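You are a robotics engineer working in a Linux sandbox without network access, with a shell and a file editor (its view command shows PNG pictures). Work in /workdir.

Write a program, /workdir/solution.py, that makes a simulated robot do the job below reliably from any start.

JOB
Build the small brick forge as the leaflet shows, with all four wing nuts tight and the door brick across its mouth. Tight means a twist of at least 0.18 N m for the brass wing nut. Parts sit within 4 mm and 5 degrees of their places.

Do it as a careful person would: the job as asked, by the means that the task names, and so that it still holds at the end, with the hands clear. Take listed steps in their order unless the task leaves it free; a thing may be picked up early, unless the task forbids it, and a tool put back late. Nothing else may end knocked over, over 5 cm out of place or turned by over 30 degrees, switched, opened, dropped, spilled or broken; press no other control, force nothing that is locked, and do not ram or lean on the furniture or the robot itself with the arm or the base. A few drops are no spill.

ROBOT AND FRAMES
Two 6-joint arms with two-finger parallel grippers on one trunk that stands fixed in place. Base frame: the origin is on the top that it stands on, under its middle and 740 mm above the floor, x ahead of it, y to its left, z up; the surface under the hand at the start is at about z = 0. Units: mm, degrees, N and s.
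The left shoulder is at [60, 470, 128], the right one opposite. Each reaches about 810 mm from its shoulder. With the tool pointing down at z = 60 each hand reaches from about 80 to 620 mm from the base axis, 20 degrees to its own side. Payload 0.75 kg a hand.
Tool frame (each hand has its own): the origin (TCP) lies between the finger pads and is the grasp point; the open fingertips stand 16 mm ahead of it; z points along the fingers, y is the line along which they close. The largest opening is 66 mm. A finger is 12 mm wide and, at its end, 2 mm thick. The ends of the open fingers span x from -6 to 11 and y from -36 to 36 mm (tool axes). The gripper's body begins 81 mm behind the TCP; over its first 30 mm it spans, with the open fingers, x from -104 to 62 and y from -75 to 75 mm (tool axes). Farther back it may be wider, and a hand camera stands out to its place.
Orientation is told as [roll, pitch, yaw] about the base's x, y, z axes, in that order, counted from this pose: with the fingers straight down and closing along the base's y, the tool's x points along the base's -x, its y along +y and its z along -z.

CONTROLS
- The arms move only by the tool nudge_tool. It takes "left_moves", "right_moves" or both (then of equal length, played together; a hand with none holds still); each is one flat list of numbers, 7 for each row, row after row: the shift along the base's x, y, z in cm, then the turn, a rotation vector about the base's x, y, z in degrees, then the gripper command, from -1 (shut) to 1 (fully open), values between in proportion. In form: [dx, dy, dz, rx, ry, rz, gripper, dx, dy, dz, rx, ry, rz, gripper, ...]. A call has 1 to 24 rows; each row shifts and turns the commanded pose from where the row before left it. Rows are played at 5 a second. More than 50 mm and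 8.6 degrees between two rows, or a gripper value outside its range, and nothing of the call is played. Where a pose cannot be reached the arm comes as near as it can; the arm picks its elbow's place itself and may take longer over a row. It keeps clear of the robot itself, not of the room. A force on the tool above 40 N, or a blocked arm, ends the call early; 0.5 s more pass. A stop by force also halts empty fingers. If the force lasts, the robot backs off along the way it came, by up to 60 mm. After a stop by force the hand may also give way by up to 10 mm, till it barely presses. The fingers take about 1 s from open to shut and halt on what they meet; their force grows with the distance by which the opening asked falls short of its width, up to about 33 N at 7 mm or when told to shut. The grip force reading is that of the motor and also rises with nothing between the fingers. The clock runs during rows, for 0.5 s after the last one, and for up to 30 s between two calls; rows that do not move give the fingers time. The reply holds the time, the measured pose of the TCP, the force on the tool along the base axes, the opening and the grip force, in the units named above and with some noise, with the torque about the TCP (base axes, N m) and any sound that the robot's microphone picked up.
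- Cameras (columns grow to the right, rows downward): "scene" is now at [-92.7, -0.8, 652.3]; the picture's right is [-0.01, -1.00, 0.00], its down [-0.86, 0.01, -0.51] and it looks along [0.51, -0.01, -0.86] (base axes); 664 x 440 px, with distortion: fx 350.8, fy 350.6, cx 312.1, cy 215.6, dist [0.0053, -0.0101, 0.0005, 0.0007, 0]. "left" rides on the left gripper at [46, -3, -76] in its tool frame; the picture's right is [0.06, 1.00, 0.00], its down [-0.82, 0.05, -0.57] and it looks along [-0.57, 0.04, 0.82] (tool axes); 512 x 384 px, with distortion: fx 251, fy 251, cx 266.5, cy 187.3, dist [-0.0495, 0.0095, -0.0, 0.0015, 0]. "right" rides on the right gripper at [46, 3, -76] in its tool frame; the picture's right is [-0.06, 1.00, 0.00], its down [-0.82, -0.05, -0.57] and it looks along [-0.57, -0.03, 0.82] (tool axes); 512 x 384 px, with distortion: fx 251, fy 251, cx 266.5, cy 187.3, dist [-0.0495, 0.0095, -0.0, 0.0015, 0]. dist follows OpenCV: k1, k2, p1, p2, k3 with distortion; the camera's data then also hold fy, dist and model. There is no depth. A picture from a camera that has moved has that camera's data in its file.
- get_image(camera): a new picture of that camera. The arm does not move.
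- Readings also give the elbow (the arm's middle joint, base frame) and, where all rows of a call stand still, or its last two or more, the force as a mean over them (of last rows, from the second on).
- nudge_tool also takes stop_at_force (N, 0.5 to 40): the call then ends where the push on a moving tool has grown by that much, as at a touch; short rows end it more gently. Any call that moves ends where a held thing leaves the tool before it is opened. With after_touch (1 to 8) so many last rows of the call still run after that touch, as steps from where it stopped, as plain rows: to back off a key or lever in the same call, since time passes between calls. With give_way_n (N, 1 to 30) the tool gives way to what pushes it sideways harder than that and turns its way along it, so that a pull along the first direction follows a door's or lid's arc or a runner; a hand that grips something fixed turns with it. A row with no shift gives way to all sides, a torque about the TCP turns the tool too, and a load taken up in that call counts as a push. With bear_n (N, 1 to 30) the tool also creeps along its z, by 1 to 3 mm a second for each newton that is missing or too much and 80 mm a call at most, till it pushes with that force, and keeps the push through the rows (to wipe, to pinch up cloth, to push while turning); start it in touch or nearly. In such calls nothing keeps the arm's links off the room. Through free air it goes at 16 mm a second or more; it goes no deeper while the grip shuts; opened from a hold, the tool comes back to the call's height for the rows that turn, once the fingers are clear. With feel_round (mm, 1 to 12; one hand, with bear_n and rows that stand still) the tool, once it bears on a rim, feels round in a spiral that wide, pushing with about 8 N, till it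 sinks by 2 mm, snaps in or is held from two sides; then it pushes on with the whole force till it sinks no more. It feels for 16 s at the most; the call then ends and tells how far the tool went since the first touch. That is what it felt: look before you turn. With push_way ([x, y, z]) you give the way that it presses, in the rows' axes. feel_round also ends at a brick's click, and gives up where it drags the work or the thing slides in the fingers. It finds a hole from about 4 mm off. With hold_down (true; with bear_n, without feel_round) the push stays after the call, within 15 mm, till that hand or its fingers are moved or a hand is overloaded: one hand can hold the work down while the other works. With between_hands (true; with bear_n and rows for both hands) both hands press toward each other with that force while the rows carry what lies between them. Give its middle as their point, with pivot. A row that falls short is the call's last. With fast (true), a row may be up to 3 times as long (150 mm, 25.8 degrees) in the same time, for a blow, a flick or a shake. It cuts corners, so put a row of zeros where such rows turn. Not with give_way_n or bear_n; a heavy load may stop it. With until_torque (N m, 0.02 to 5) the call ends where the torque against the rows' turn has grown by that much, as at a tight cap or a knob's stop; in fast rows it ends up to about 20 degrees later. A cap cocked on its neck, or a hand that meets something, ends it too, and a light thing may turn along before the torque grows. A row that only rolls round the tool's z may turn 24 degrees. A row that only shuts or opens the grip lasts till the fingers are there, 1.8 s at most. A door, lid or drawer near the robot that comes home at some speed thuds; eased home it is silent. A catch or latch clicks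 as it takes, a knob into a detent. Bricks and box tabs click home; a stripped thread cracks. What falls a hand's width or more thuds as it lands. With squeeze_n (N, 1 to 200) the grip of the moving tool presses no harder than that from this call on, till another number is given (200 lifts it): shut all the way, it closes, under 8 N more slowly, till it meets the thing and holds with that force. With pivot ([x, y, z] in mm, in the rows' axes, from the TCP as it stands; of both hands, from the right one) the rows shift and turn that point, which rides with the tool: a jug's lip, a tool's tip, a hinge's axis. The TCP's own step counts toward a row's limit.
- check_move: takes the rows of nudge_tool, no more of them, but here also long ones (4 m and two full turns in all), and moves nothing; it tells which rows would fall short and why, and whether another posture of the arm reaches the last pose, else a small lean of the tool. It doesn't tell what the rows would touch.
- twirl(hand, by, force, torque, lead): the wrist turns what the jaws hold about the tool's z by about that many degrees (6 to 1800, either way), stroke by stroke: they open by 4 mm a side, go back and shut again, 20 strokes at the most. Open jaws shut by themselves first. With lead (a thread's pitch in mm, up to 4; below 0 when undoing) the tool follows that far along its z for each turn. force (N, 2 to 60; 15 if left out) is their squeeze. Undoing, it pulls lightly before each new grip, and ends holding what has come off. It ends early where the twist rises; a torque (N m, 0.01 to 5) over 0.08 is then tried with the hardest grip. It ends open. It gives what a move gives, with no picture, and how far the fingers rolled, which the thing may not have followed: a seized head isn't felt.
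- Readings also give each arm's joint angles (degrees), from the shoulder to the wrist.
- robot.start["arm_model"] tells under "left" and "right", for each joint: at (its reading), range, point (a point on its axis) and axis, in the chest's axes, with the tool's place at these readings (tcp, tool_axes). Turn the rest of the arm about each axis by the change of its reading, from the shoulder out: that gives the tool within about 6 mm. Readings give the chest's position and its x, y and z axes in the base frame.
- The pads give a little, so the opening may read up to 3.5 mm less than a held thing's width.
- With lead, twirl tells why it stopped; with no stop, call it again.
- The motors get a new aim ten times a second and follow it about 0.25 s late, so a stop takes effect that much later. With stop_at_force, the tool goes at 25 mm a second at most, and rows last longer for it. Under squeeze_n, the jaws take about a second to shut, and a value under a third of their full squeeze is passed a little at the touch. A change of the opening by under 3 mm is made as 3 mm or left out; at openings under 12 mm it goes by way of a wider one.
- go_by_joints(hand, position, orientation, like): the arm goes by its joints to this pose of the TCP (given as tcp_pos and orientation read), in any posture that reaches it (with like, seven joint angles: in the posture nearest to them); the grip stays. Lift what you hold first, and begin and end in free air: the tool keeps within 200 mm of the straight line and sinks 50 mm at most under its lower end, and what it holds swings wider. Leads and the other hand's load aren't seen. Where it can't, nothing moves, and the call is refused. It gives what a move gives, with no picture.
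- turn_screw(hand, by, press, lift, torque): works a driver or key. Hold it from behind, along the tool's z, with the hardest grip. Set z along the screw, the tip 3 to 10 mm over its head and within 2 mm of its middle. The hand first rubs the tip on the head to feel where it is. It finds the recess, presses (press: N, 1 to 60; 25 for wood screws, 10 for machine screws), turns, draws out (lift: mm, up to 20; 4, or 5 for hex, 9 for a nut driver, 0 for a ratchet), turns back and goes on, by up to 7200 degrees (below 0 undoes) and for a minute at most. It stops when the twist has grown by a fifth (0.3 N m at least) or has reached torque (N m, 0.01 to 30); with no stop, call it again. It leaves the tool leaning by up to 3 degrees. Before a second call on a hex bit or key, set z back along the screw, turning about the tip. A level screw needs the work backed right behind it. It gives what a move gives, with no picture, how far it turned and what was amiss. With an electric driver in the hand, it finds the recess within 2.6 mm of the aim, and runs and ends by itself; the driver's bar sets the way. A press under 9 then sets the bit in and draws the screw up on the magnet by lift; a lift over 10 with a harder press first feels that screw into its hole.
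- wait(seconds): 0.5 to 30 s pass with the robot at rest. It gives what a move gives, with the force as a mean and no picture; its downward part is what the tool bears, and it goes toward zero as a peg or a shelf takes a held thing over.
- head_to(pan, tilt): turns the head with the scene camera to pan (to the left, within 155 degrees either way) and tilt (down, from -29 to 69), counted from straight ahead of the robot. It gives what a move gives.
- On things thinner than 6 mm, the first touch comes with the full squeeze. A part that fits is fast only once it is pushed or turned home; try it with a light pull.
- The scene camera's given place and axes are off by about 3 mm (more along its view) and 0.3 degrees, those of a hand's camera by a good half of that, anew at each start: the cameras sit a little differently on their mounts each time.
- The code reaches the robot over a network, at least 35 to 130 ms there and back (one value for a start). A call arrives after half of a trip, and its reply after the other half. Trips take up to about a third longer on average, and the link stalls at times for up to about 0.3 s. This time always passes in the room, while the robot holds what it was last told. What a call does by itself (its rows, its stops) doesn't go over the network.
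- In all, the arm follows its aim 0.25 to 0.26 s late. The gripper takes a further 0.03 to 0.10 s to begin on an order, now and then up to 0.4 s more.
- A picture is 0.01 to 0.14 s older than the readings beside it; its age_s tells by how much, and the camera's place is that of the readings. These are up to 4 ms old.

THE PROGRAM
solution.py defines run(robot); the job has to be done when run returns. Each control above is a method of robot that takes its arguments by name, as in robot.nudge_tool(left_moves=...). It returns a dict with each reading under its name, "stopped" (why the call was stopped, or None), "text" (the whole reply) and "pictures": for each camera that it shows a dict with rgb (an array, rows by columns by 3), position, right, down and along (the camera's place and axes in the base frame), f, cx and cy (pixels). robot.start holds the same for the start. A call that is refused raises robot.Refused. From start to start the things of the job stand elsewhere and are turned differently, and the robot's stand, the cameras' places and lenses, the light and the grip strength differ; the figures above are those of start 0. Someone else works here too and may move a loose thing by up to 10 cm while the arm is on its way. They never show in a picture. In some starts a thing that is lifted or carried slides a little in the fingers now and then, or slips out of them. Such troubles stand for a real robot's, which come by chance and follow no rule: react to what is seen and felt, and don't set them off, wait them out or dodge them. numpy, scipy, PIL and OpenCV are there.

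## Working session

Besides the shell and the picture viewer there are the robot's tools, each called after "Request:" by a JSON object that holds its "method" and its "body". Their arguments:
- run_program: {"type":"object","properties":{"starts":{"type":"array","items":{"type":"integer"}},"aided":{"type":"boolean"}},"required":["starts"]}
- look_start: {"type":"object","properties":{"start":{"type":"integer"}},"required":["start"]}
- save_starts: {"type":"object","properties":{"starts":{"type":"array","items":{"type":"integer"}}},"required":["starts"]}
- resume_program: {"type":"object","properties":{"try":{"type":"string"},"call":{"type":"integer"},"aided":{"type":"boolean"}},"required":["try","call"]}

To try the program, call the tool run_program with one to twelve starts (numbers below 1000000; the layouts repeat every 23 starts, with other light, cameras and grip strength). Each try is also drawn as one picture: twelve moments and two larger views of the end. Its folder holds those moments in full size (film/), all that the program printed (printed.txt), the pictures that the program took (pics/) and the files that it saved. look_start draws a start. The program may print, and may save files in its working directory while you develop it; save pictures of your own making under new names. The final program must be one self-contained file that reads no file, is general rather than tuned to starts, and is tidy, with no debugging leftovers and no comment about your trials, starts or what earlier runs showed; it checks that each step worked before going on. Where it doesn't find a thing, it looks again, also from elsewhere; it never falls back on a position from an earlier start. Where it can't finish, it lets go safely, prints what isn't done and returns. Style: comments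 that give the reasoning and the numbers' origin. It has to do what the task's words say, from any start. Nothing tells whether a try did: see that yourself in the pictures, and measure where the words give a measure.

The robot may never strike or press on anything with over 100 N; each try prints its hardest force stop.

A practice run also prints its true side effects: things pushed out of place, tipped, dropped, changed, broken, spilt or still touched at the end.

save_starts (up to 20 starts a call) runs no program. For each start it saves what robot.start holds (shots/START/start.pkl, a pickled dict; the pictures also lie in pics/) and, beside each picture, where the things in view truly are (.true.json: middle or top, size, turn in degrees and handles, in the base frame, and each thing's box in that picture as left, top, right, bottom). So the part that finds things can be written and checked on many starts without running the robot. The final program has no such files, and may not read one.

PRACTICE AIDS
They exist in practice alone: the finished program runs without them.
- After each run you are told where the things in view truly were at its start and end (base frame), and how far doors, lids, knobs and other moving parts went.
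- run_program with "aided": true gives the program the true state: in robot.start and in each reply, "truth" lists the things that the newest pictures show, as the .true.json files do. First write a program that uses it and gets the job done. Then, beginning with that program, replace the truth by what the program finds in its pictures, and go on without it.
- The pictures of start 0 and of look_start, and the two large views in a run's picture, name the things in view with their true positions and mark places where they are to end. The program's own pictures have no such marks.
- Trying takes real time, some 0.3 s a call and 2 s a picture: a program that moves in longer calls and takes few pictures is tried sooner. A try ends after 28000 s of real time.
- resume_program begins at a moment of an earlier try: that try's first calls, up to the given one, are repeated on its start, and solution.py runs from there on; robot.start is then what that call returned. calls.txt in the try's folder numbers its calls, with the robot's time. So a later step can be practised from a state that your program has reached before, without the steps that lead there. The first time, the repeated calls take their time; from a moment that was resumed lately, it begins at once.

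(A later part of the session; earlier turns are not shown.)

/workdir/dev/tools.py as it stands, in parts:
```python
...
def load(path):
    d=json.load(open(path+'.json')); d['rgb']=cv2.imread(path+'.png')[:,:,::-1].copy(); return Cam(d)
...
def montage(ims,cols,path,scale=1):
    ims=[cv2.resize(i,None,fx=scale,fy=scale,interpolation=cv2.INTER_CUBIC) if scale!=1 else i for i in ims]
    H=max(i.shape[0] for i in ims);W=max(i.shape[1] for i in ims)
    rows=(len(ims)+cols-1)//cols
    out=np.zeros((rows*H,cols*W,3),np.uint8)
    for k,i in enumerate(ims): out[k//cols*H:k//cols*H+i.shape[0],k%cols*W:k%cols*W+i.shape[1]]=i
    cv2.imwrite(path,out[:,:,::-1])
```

```bash
cd /workdir; ls runs; d=$(ls -d runs/*|tail -1); ls $d; cat $d/printed.txt
```

```text
002_start1
004_start0
005_start0
calls.txt
film
film.png
log.pkl
pics
printed.txt
solution.py
1 left [250 300 300] -> [251.6, 296.0, 302.3] [-0.1, 0.0, 0.2] F [4.1, -4.4, 4.0] w 66.0 [42.2, -17.5, 0.0, 94.0, 0.1, 103.4, 42.4]
2 right [ 300 -200  260] -> [300.9, -197.7, 258.3] [-0.3, 0.4, 0.0] F [6.6, 7.8, 4.2] w 66.0 [48.4, 1.4, 0.0, 82.5, 0.2, 96.6, 48.4]
3 right [ 500 -200  200] -> [494.7, -203.9, 200.7] [0.6, -24.3, 0.0] F [-8.3, -6.4, -3.2] w 66.0 [36.8, 16.2, 0.0, 77.0, -15.0, 67.3, 40.1]
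    4 get_image None ['taken']
5 right [ 500 -120  200] -> [501.9, -119.6, 200.0] [-0.3, -25.5, 0.9] F [-11.1, -10.4, -4.9] w 66.0 [44.6, 29.6, 0.0, 56.4, -18.1, 75.9, 45.3]
    6 get_image None ['taken']
7 right [490 -60 200] -> [488.8, -59.1, 198.7] [0.0, -25.1, 0.2] F [-12.4, -14.7, -6.0] w 66.0 [50.0, 41.5, 0.0, 35.8, -18.9, 86.2, 48.3]
    8 get_image None ['taken']
9 right [490 -60 140] -> [491.6, -58.9, 126.3] [-0.9, -24.3, 0.2] F [13.4, 15.3, 2.5] w 66.0 [49.8, 41.0, 0.0, 50.3, -19.7, 74.0, 52.8]
    10 get_image None ['taken']
11 right [ 490 -140  140] -> [491.7, -141.8, 144.9] [0.3, -25.1, -0.8] F [10.2, 9.2, 0.3] w 66.0 [43.4, 25.2, 0.0, 74.1, -19.0, 63.3, 50.1]
    12 get_image None ['taken']
13 right [ 490 -220  140] -> [489.9, -220.9, 144.4] [0.2, -25.0, -0.1] F [9.5, 7.4, 1.0] w 66.0 [35.7, 15.1, 0.0, 89.7, -17.2, 55.6, 43.1]
    14 get_image None ['taken']
15 right [ 490 -220   95] -> [489.8, -220.2, 107.7] [1.1, -26.1, -0.4] F [0.8, 0.2, 3.5] w 66.0 [35.8, 16.6, 0.0, 95.2, -19.2, 47.7, 46.3]
    16 get_image None ['taken']
17 right [ 490 -120   95] -> [487.1, -121.5, 87.3] [-0.3, -24.6, 0.5] F [-8.7, -8.7, -0.9] w 66.0 [45.4, 30.4, 0.0, 76.6, -20.7, 57.0, 53.8]
    18 get_image None ['taken']
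19 right [ 400 -200  230] -> [403.5, -197.1, 224.6] [-1.3, 0.9, -0.4] F [0.7, 0.6, -5.3] w 66.0 [38.6, 17.1, 0.0, 67.7, -0.4, 96.7, 39.0]
20 right [120 -31 230] -> [120.7, -34.4, 237.8] [0.5, 18.3, 0.0] F [-2.9, -11.2, -4.9] w 66.0 [74.1, 18.8, 0.0, 64.6, 18.1, 100.7, 76.9]
    21 get_image None ['taken']
22 right [150 -31 190] -> [149.8, -27.1, 196.4] [0.9, 10.2, -0.2] F [0.7, 1.8, 3.9] w 66.0 [74.1, 19.7, 0.0, 69.9, 10.1, 92.4, 74.5]
    23 get_image None ['taken']
24 right [210 -90 185] -> [210.1, -91.4, 174.0] [-1.1, 0.5, 0.0] F [4.9, 11.3, 2.3] w 66.0 [68.3, 10.6, 0.0, 86.6, 0.1, 84.0, 68.2]
    25 get_image None ['taken']
26 right [ 200 -170  170] -> [198.9, -169.9, 176.3] [1.9, 0.3, 90.1] F [0.9, 3.1, -0.2] w 66.0 [64.3, -3.7, 0.0, 104.3, 1.5, 80.6, -26.1]
    27 get_image None ['taken']
28 right [ 200 -200  110] -> [200.3, -200.1, 111.0] [0.0, -20.0, 90.0] F [4.4, 7.3, 0.6] w 66.0 [55.1, -15.5, 0.0, 132.1, 15.3, 47.9, -43.7]
    29 get_image None ['taken']
30 right [ 200 -200  200] -> [199.9, -202.0, 199.6] [-1.0, -0.2, 45.2] F [-3.0, -6.1, -4.5] w 66.0 [63.1, -10.3, 0.0, 106.9, -1.0, 83.6, 18.1]
31 right [ 160 -245   90] -> [161.2, -243.5, 92.9] [-0.4, 9.5, 0.3] F [2.8, 4.6, 2.2] w 66.0 [59.5, -10.9, 0.0, 129.6, 8.7, 66.8, 55.2]
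    32 get_image None ['taken']
33 right [ 235 -334   45] -> [234.4, -334.6, 45.3] [0.6, 0.3, -0.6] F [3.7, 2.5, 1.4] w 66.0 [37.3, -13.6, 0.0, 142.6, 0.8, 50.9, 37.4]
    34 get_image None ['taken']
35 right [ 240 -334   30] -> [240.0, -333.5, 32.6] [0.4, -0.4, 0.2] F [0.4, 0.3, 4.5] w 66.0 [37.1, -10.9, 0.0, 143.1, 0.2, 47.3, 36.7]
    36 get_image None ['taken']
37 right [ 248 -340   35] -> [245.2, -341.9, 31.0] [0.4, 0.2, 89.9] F [-4.3, -3.4, -0.4] w 66.0 [34.7, -10.1, 0.0, 142.7, 0.0, 47.8, -55.3]
    38 get_image None ['taken']
39 right [ 248 -330   35] -> [246.9, -330.8, 34.2] [-1.2, -0.4, -59.8] F [-5.1, -3.4, -1.7] w 66.0 [36.8, -8.7, 0.0, 140.4, -0.2, 49.5, 96.7]
    40 get_image None ['taken']
41 right [ 240 -470   70] -> [239.6, -466.7, 71.0] [1.3, 0.9, 31.7] F [1.6, 0.5, -5.0] w 66.0 [0.3, -24.9, 0.0, 146.0, 0.7, 60.4, -31.8]
    42 get_image None ['taken']
43 right [ 240 -470   60] -> [242.5, -470.5, 63.6] [-0.6, -0.5, -57.4] F [0.8, 0.9, 4.4] w 66.0 [0.7, -24.2, 0.0, 147.0, -0.9, 57.4, 58.5]
    44 get_image None ['taken']
45 right [ 400 -271  120] -> [399.1, -274.2, 114.2] [-0.5, 10.6, -0.8] F [-7.6, -3.7, -0.7] w 66.0 [27.7, 15.6, 0.0, 91.9, 4.7, 82.0, 27.3]
    46 get_image None ['taken']
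47 right [ 400 -271  230] -> [402.6, -269.0, 221.4] [-0.4, 10.9, 0.3] F [-1.2, -0.9, -4.8] w 66.0 [28.1, 14.2, 0.0, 73.2, 4.8, 102.5, 28.3]
    48 get_image None ['taken']
49 right [ 300 -300  250] -> [300.7, -299.0, 258.8] [0.3, -0.8, 0.1] F [7.9, 4.1, 4.4] w 66.0 [35.5, -12.5, 0.0, 97.8, -0.1, 93.9, 35.3]
50 left [240 190 250] -> [239.1, 194.1, 247.7] [0.2, 0.1, -0.2] F [-3.4, 6.2, -3.3] w 66.0 [57.1, -5.6, 0.0, 92.7, 0.0, 93.1, 56.8]
51 left [240 190  90] -> [240.5, 189.2, 95.0] [-0.5, 13.9, -0.1] F [0.4, -0.9, 4.0] w 66.0 [50.7, 6.1, 0.0, 109.9, 11.6, 72.9, 46.3]
    52 get_image None ['taken']
53 left [260 170  80] -> [258.7, 172.1, 76.8] [0.3, -0.6, 90.0] F [-3.6, 7.5, -0.6] w 66.0 [56.4, 7.0, 0.0, 111.2, -0.1, 62.3, 146.3]
    54 get_image None ['taken']
55 left [280 170 200] -> [280.2, 166.8, 194.0] [0.7, 1.7, 0.1] F [-1.9, 2.0, -4.1] w 66.0 [53.5, 4.2, 0.0, 91.3, 1.0, 86.0, 53.5]
    56 get_image None ['taken']
57 left [310  60 190] -> [311.5, 61.1, 192.7] [-0.4, -0.4, -0.2] F [-6.7, 11.0, -4.6] w 66.0 [58.5, 24.5, 0.0, 62.5, -0.1, 92.6, 58.2]
    58 get_image None ['taken']
59 left [340  90 120] -> [339.4, 88.8, 124.6] [-1.2, 0.0, -69.8] F [-0.3, 0.1, 1.9] w 66.0 [53.3, 24.5, 0.0, 75.5, 1.1, 80.4, -16.8]
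    60 get_image None ['taken']
61 left [300 190 220] -> [302.1, 186.6, 216.0] [1.3, 0.7, -0.1] F [5.5, -8.2, 2.9] w 66.0 [49.7, 3.5, 0.0, 88.1, -0.3, 89.9, 49.5]
    62 get_image None ['taken']
63 left [200 230 220] -> [200.7, 231.1, 223.1] [-0.6, -2.1, 89.9] F [3.3, -6.5, 2.0] w 66.0 [60.6, -14.4, 0.0, 106.5, -1.5, 89.5, 150.4]
    64 get_image None ['taken']
65 left [200 210 140] -> [199.5, 211.1, 144.3] [-0.3, -13.9, 90.3] F [0.6, -1.1, 4.1] w 66.0 [65.6, -1.6, 0.0, 109.3, -5.9, 84.9, 157.0]
    66 get_image None ['taken']
67 left [200 210 250] -> [198.5, 210.6, 240.9] [1.4, -1.0, 44.8] F [0.2, -0.3, -4.8] w 66.0 [62.3, -11.3, 0.0, 100.1, -0.5, 92.9, 107.0]
    68 get_image None ['taken']
69 left [250 120 290] -> [250.2, 121.7, 290.5] [-2.7, -48.1, -89.1] F [-4.1, 4.2, -3.2] w 66.0 [45.4, -14.8, 0.0, 106.6, 40.0, 58.3, -57.3]
70 right [ 250 -120  250] -> [248.4, -121.4, 247.2] [-0.2, -0.7, 0.1] F [-3.4, -8.8, -5.1] w 66.0 [62.0, 7.3, 0.0, 77.2, -0.7, 95.3, 61.7]
    71 get_image None ['taken']
    72 get_image None ['taken']
73 right [ 250 -120  250] -> [249.2, -118.6, 250.8] [1.2, 0.6, 89.8] F [-5.7, -7.5, -5.5] w 66.0 [61.3, 8.8, 0.0, 74.5, 0.8, 97.8, -28.4]
    74 get_image None ['taken']
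    75 get_image None ['taken']
77 right [ 250 -120  250] -> [250.0, -121.1, 251.2] [-0.9, -1.7, -89.7] F [-2.7, -3.6, -2.3] w 66.0 [61.4, 9.0, 0.0, 74.1, 0.0, 98.7, 151.1]
    78 get_image None ['taken']
    79 get_image None ['taken']
```

```bash
cd /workdir/dev; python3 -c "
from tools import *
L=pickle.load(open('../runs/005_start0/log.pkl','rb'))
g=lambda i:list(L[i][2]['pictures'].values())[0]['rgb']
def br(im): return np.clip(im.astype(float)*1.5,0,255).astype(np.uint8)
montage([br(g(i)[::-1,::-1][:330,60:450]) for i in (4,6,8,10)],2,'../tmp/a.png',2.4)
montage([br(g(i)[::-1,::-1][:330,60:450]) for i in (12,14,16,18)],2,'../tmp/b.png',2.4)
"
```

```text
(no output)
```

View /workdir/tmp/a.png

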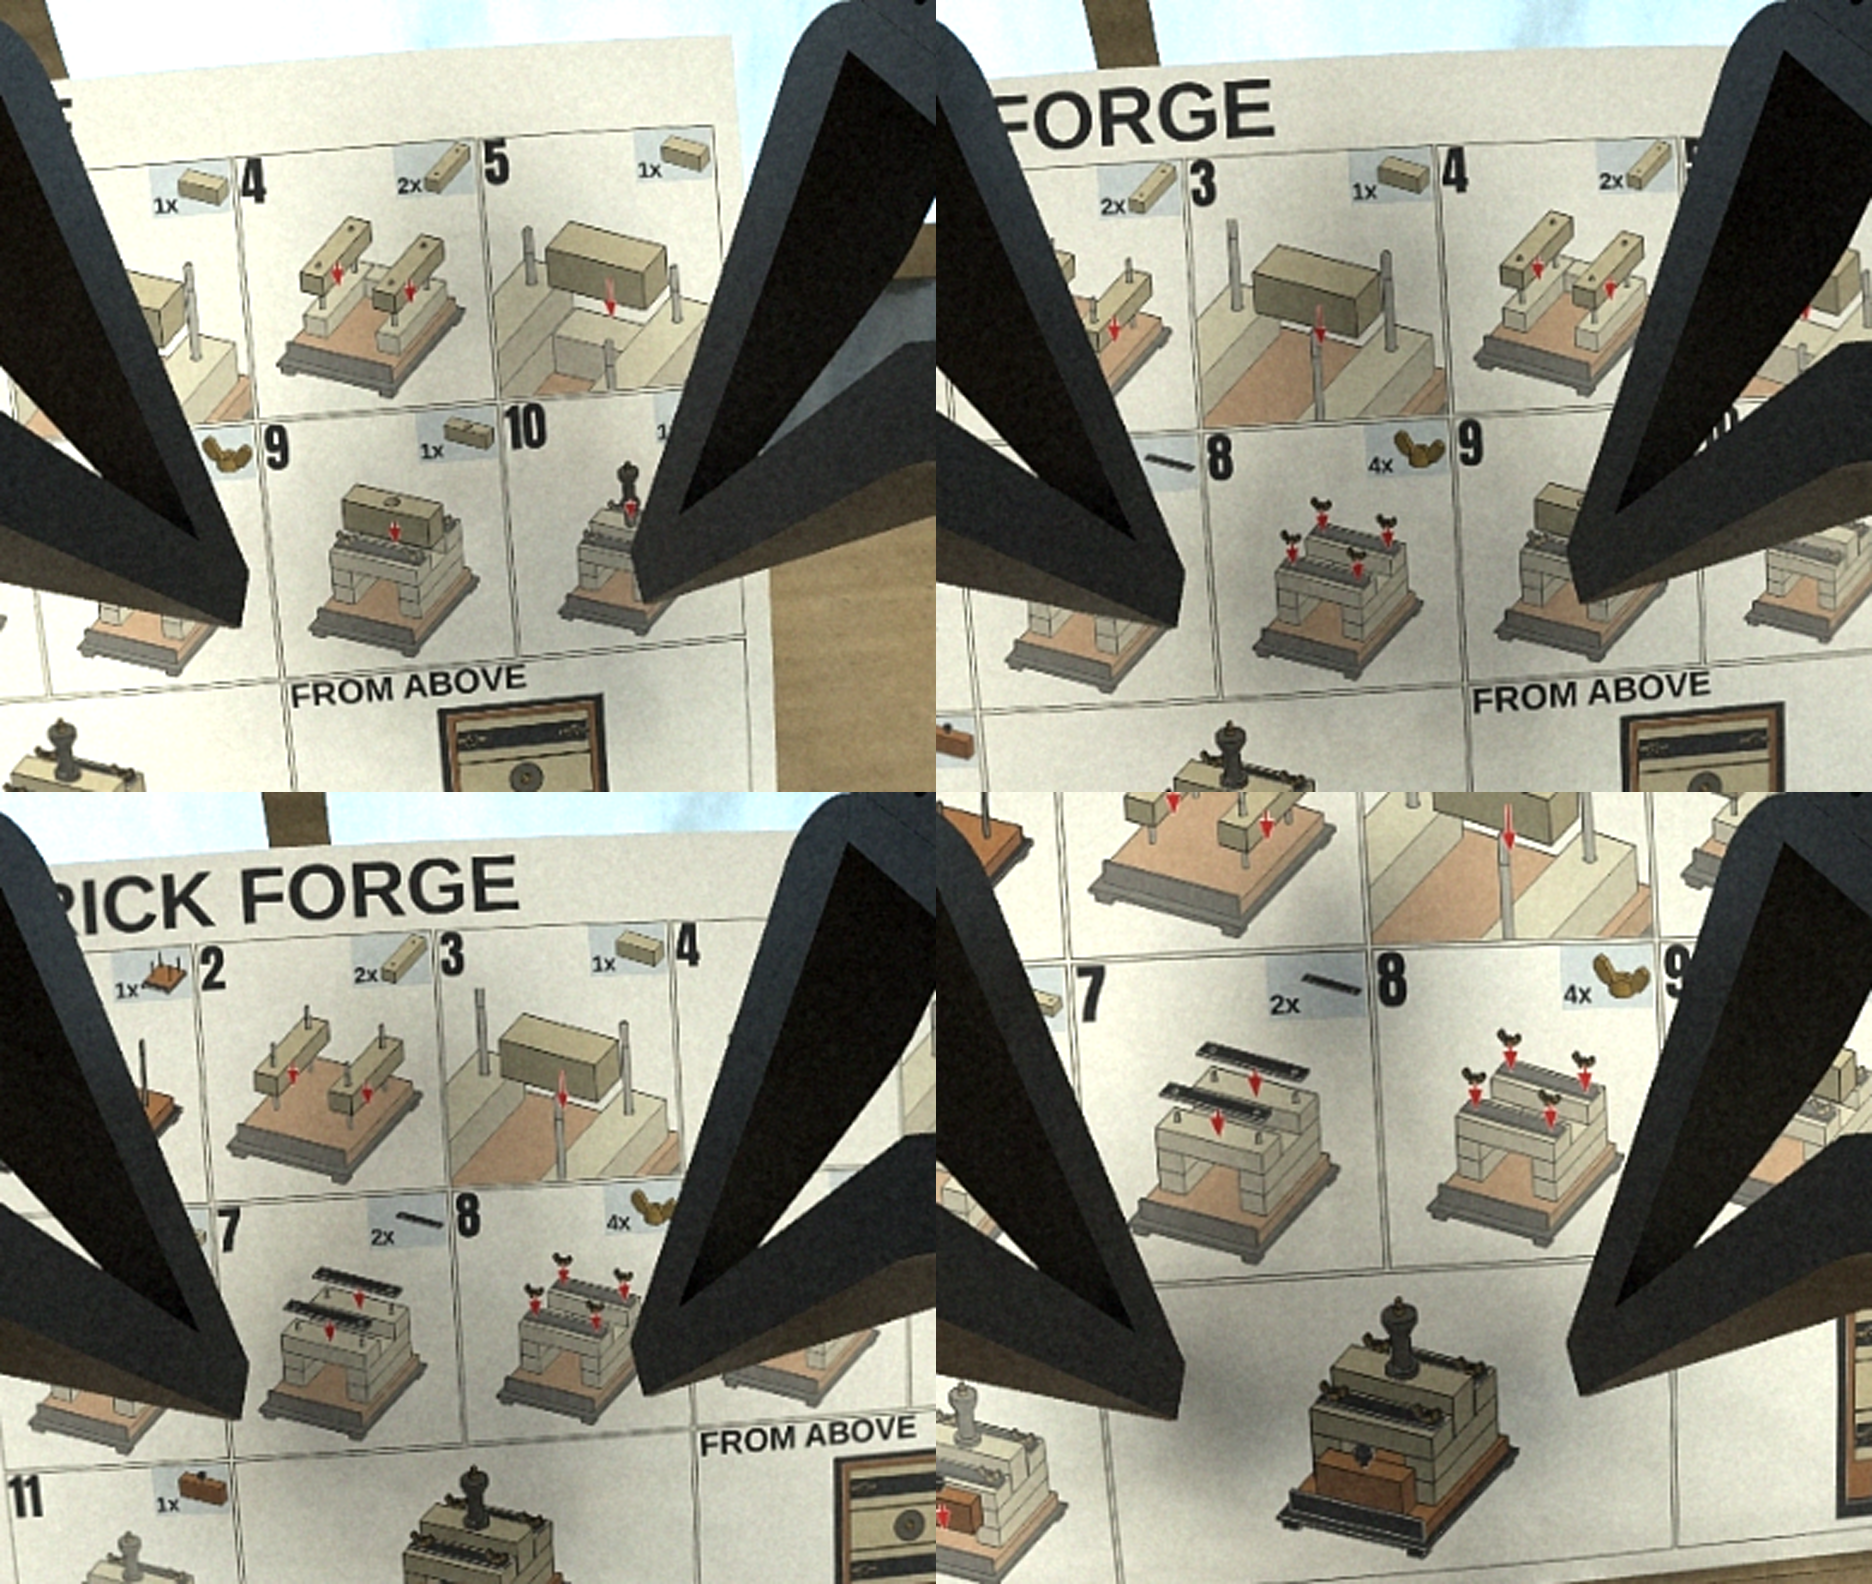

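View /workdir/tmp/b.png

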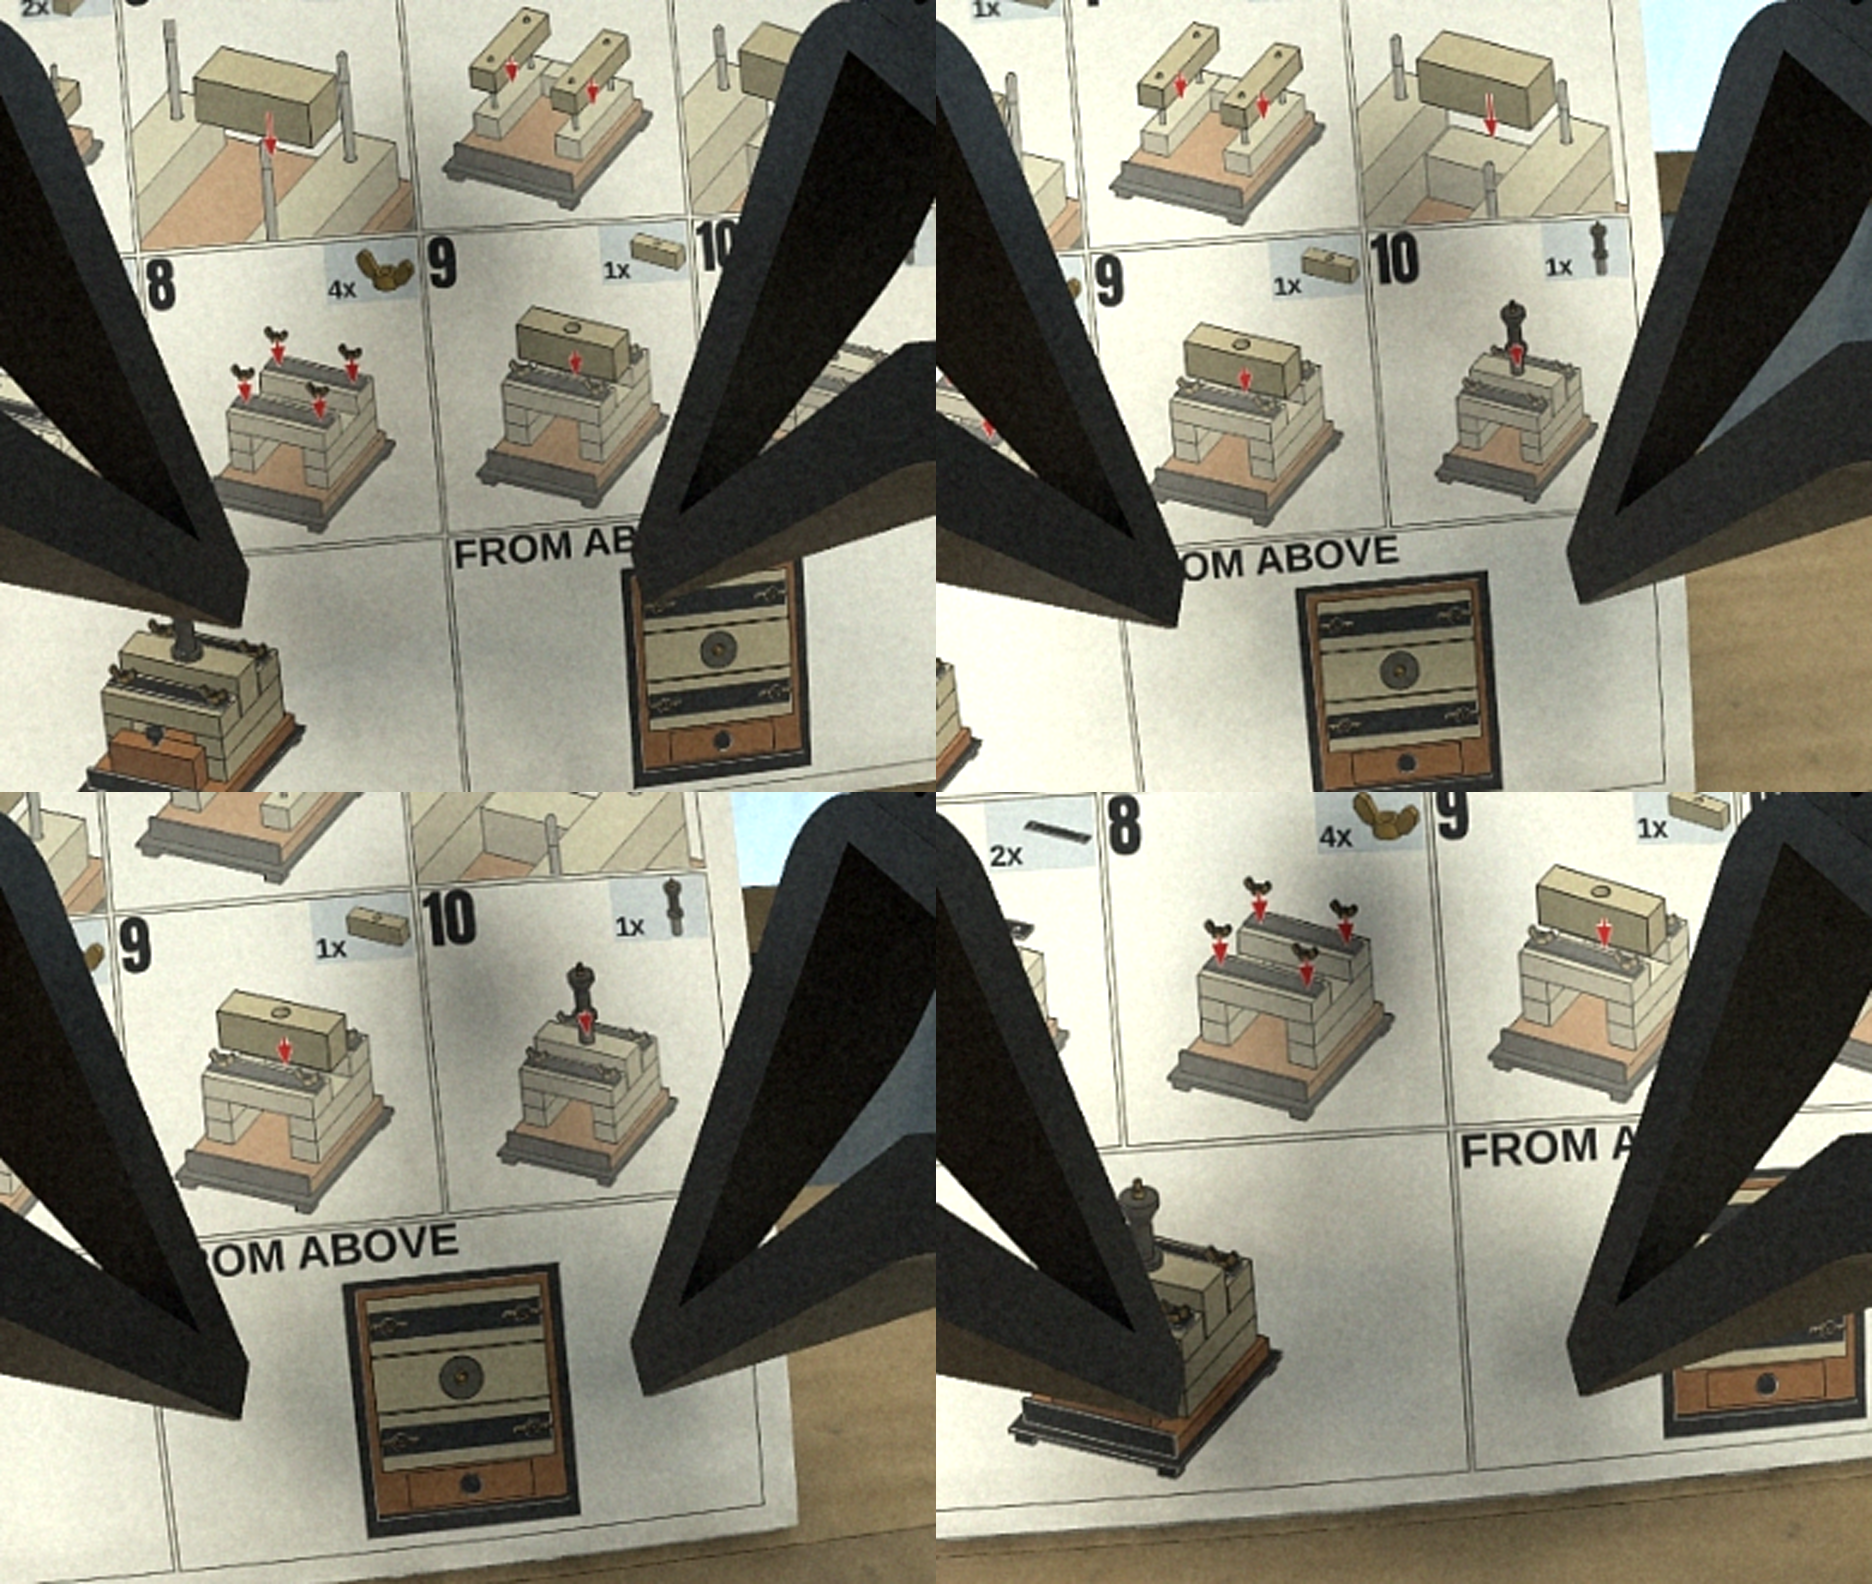

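```bash
cd /workdir/dev; python3 -c "
from tools import *
L=pickle.load(open('../runs/005_start0/log.pkl','rb'))
g=lambda i:list(L[i][2]['pictures'].values())[0]['rgb']
def br(im): return np.clip(im.astype(float)*1.3,0,255).astype(np.uint8)
montage([br(g(i)) for i in (21,23,25,27,29,32,42,44,46)],3,'../tmp/a.png',1.25)
montage([br(g(i)[60:260,160:360]) for i in (34,36,38,40)],4,'../tmp/b.png',2.4)
montage([br(g(i)) for i in (52,54,56,58,60,64,66,71,74)],3,'../tmp/c.png',1.25)
"
```

```text
(no output)
```

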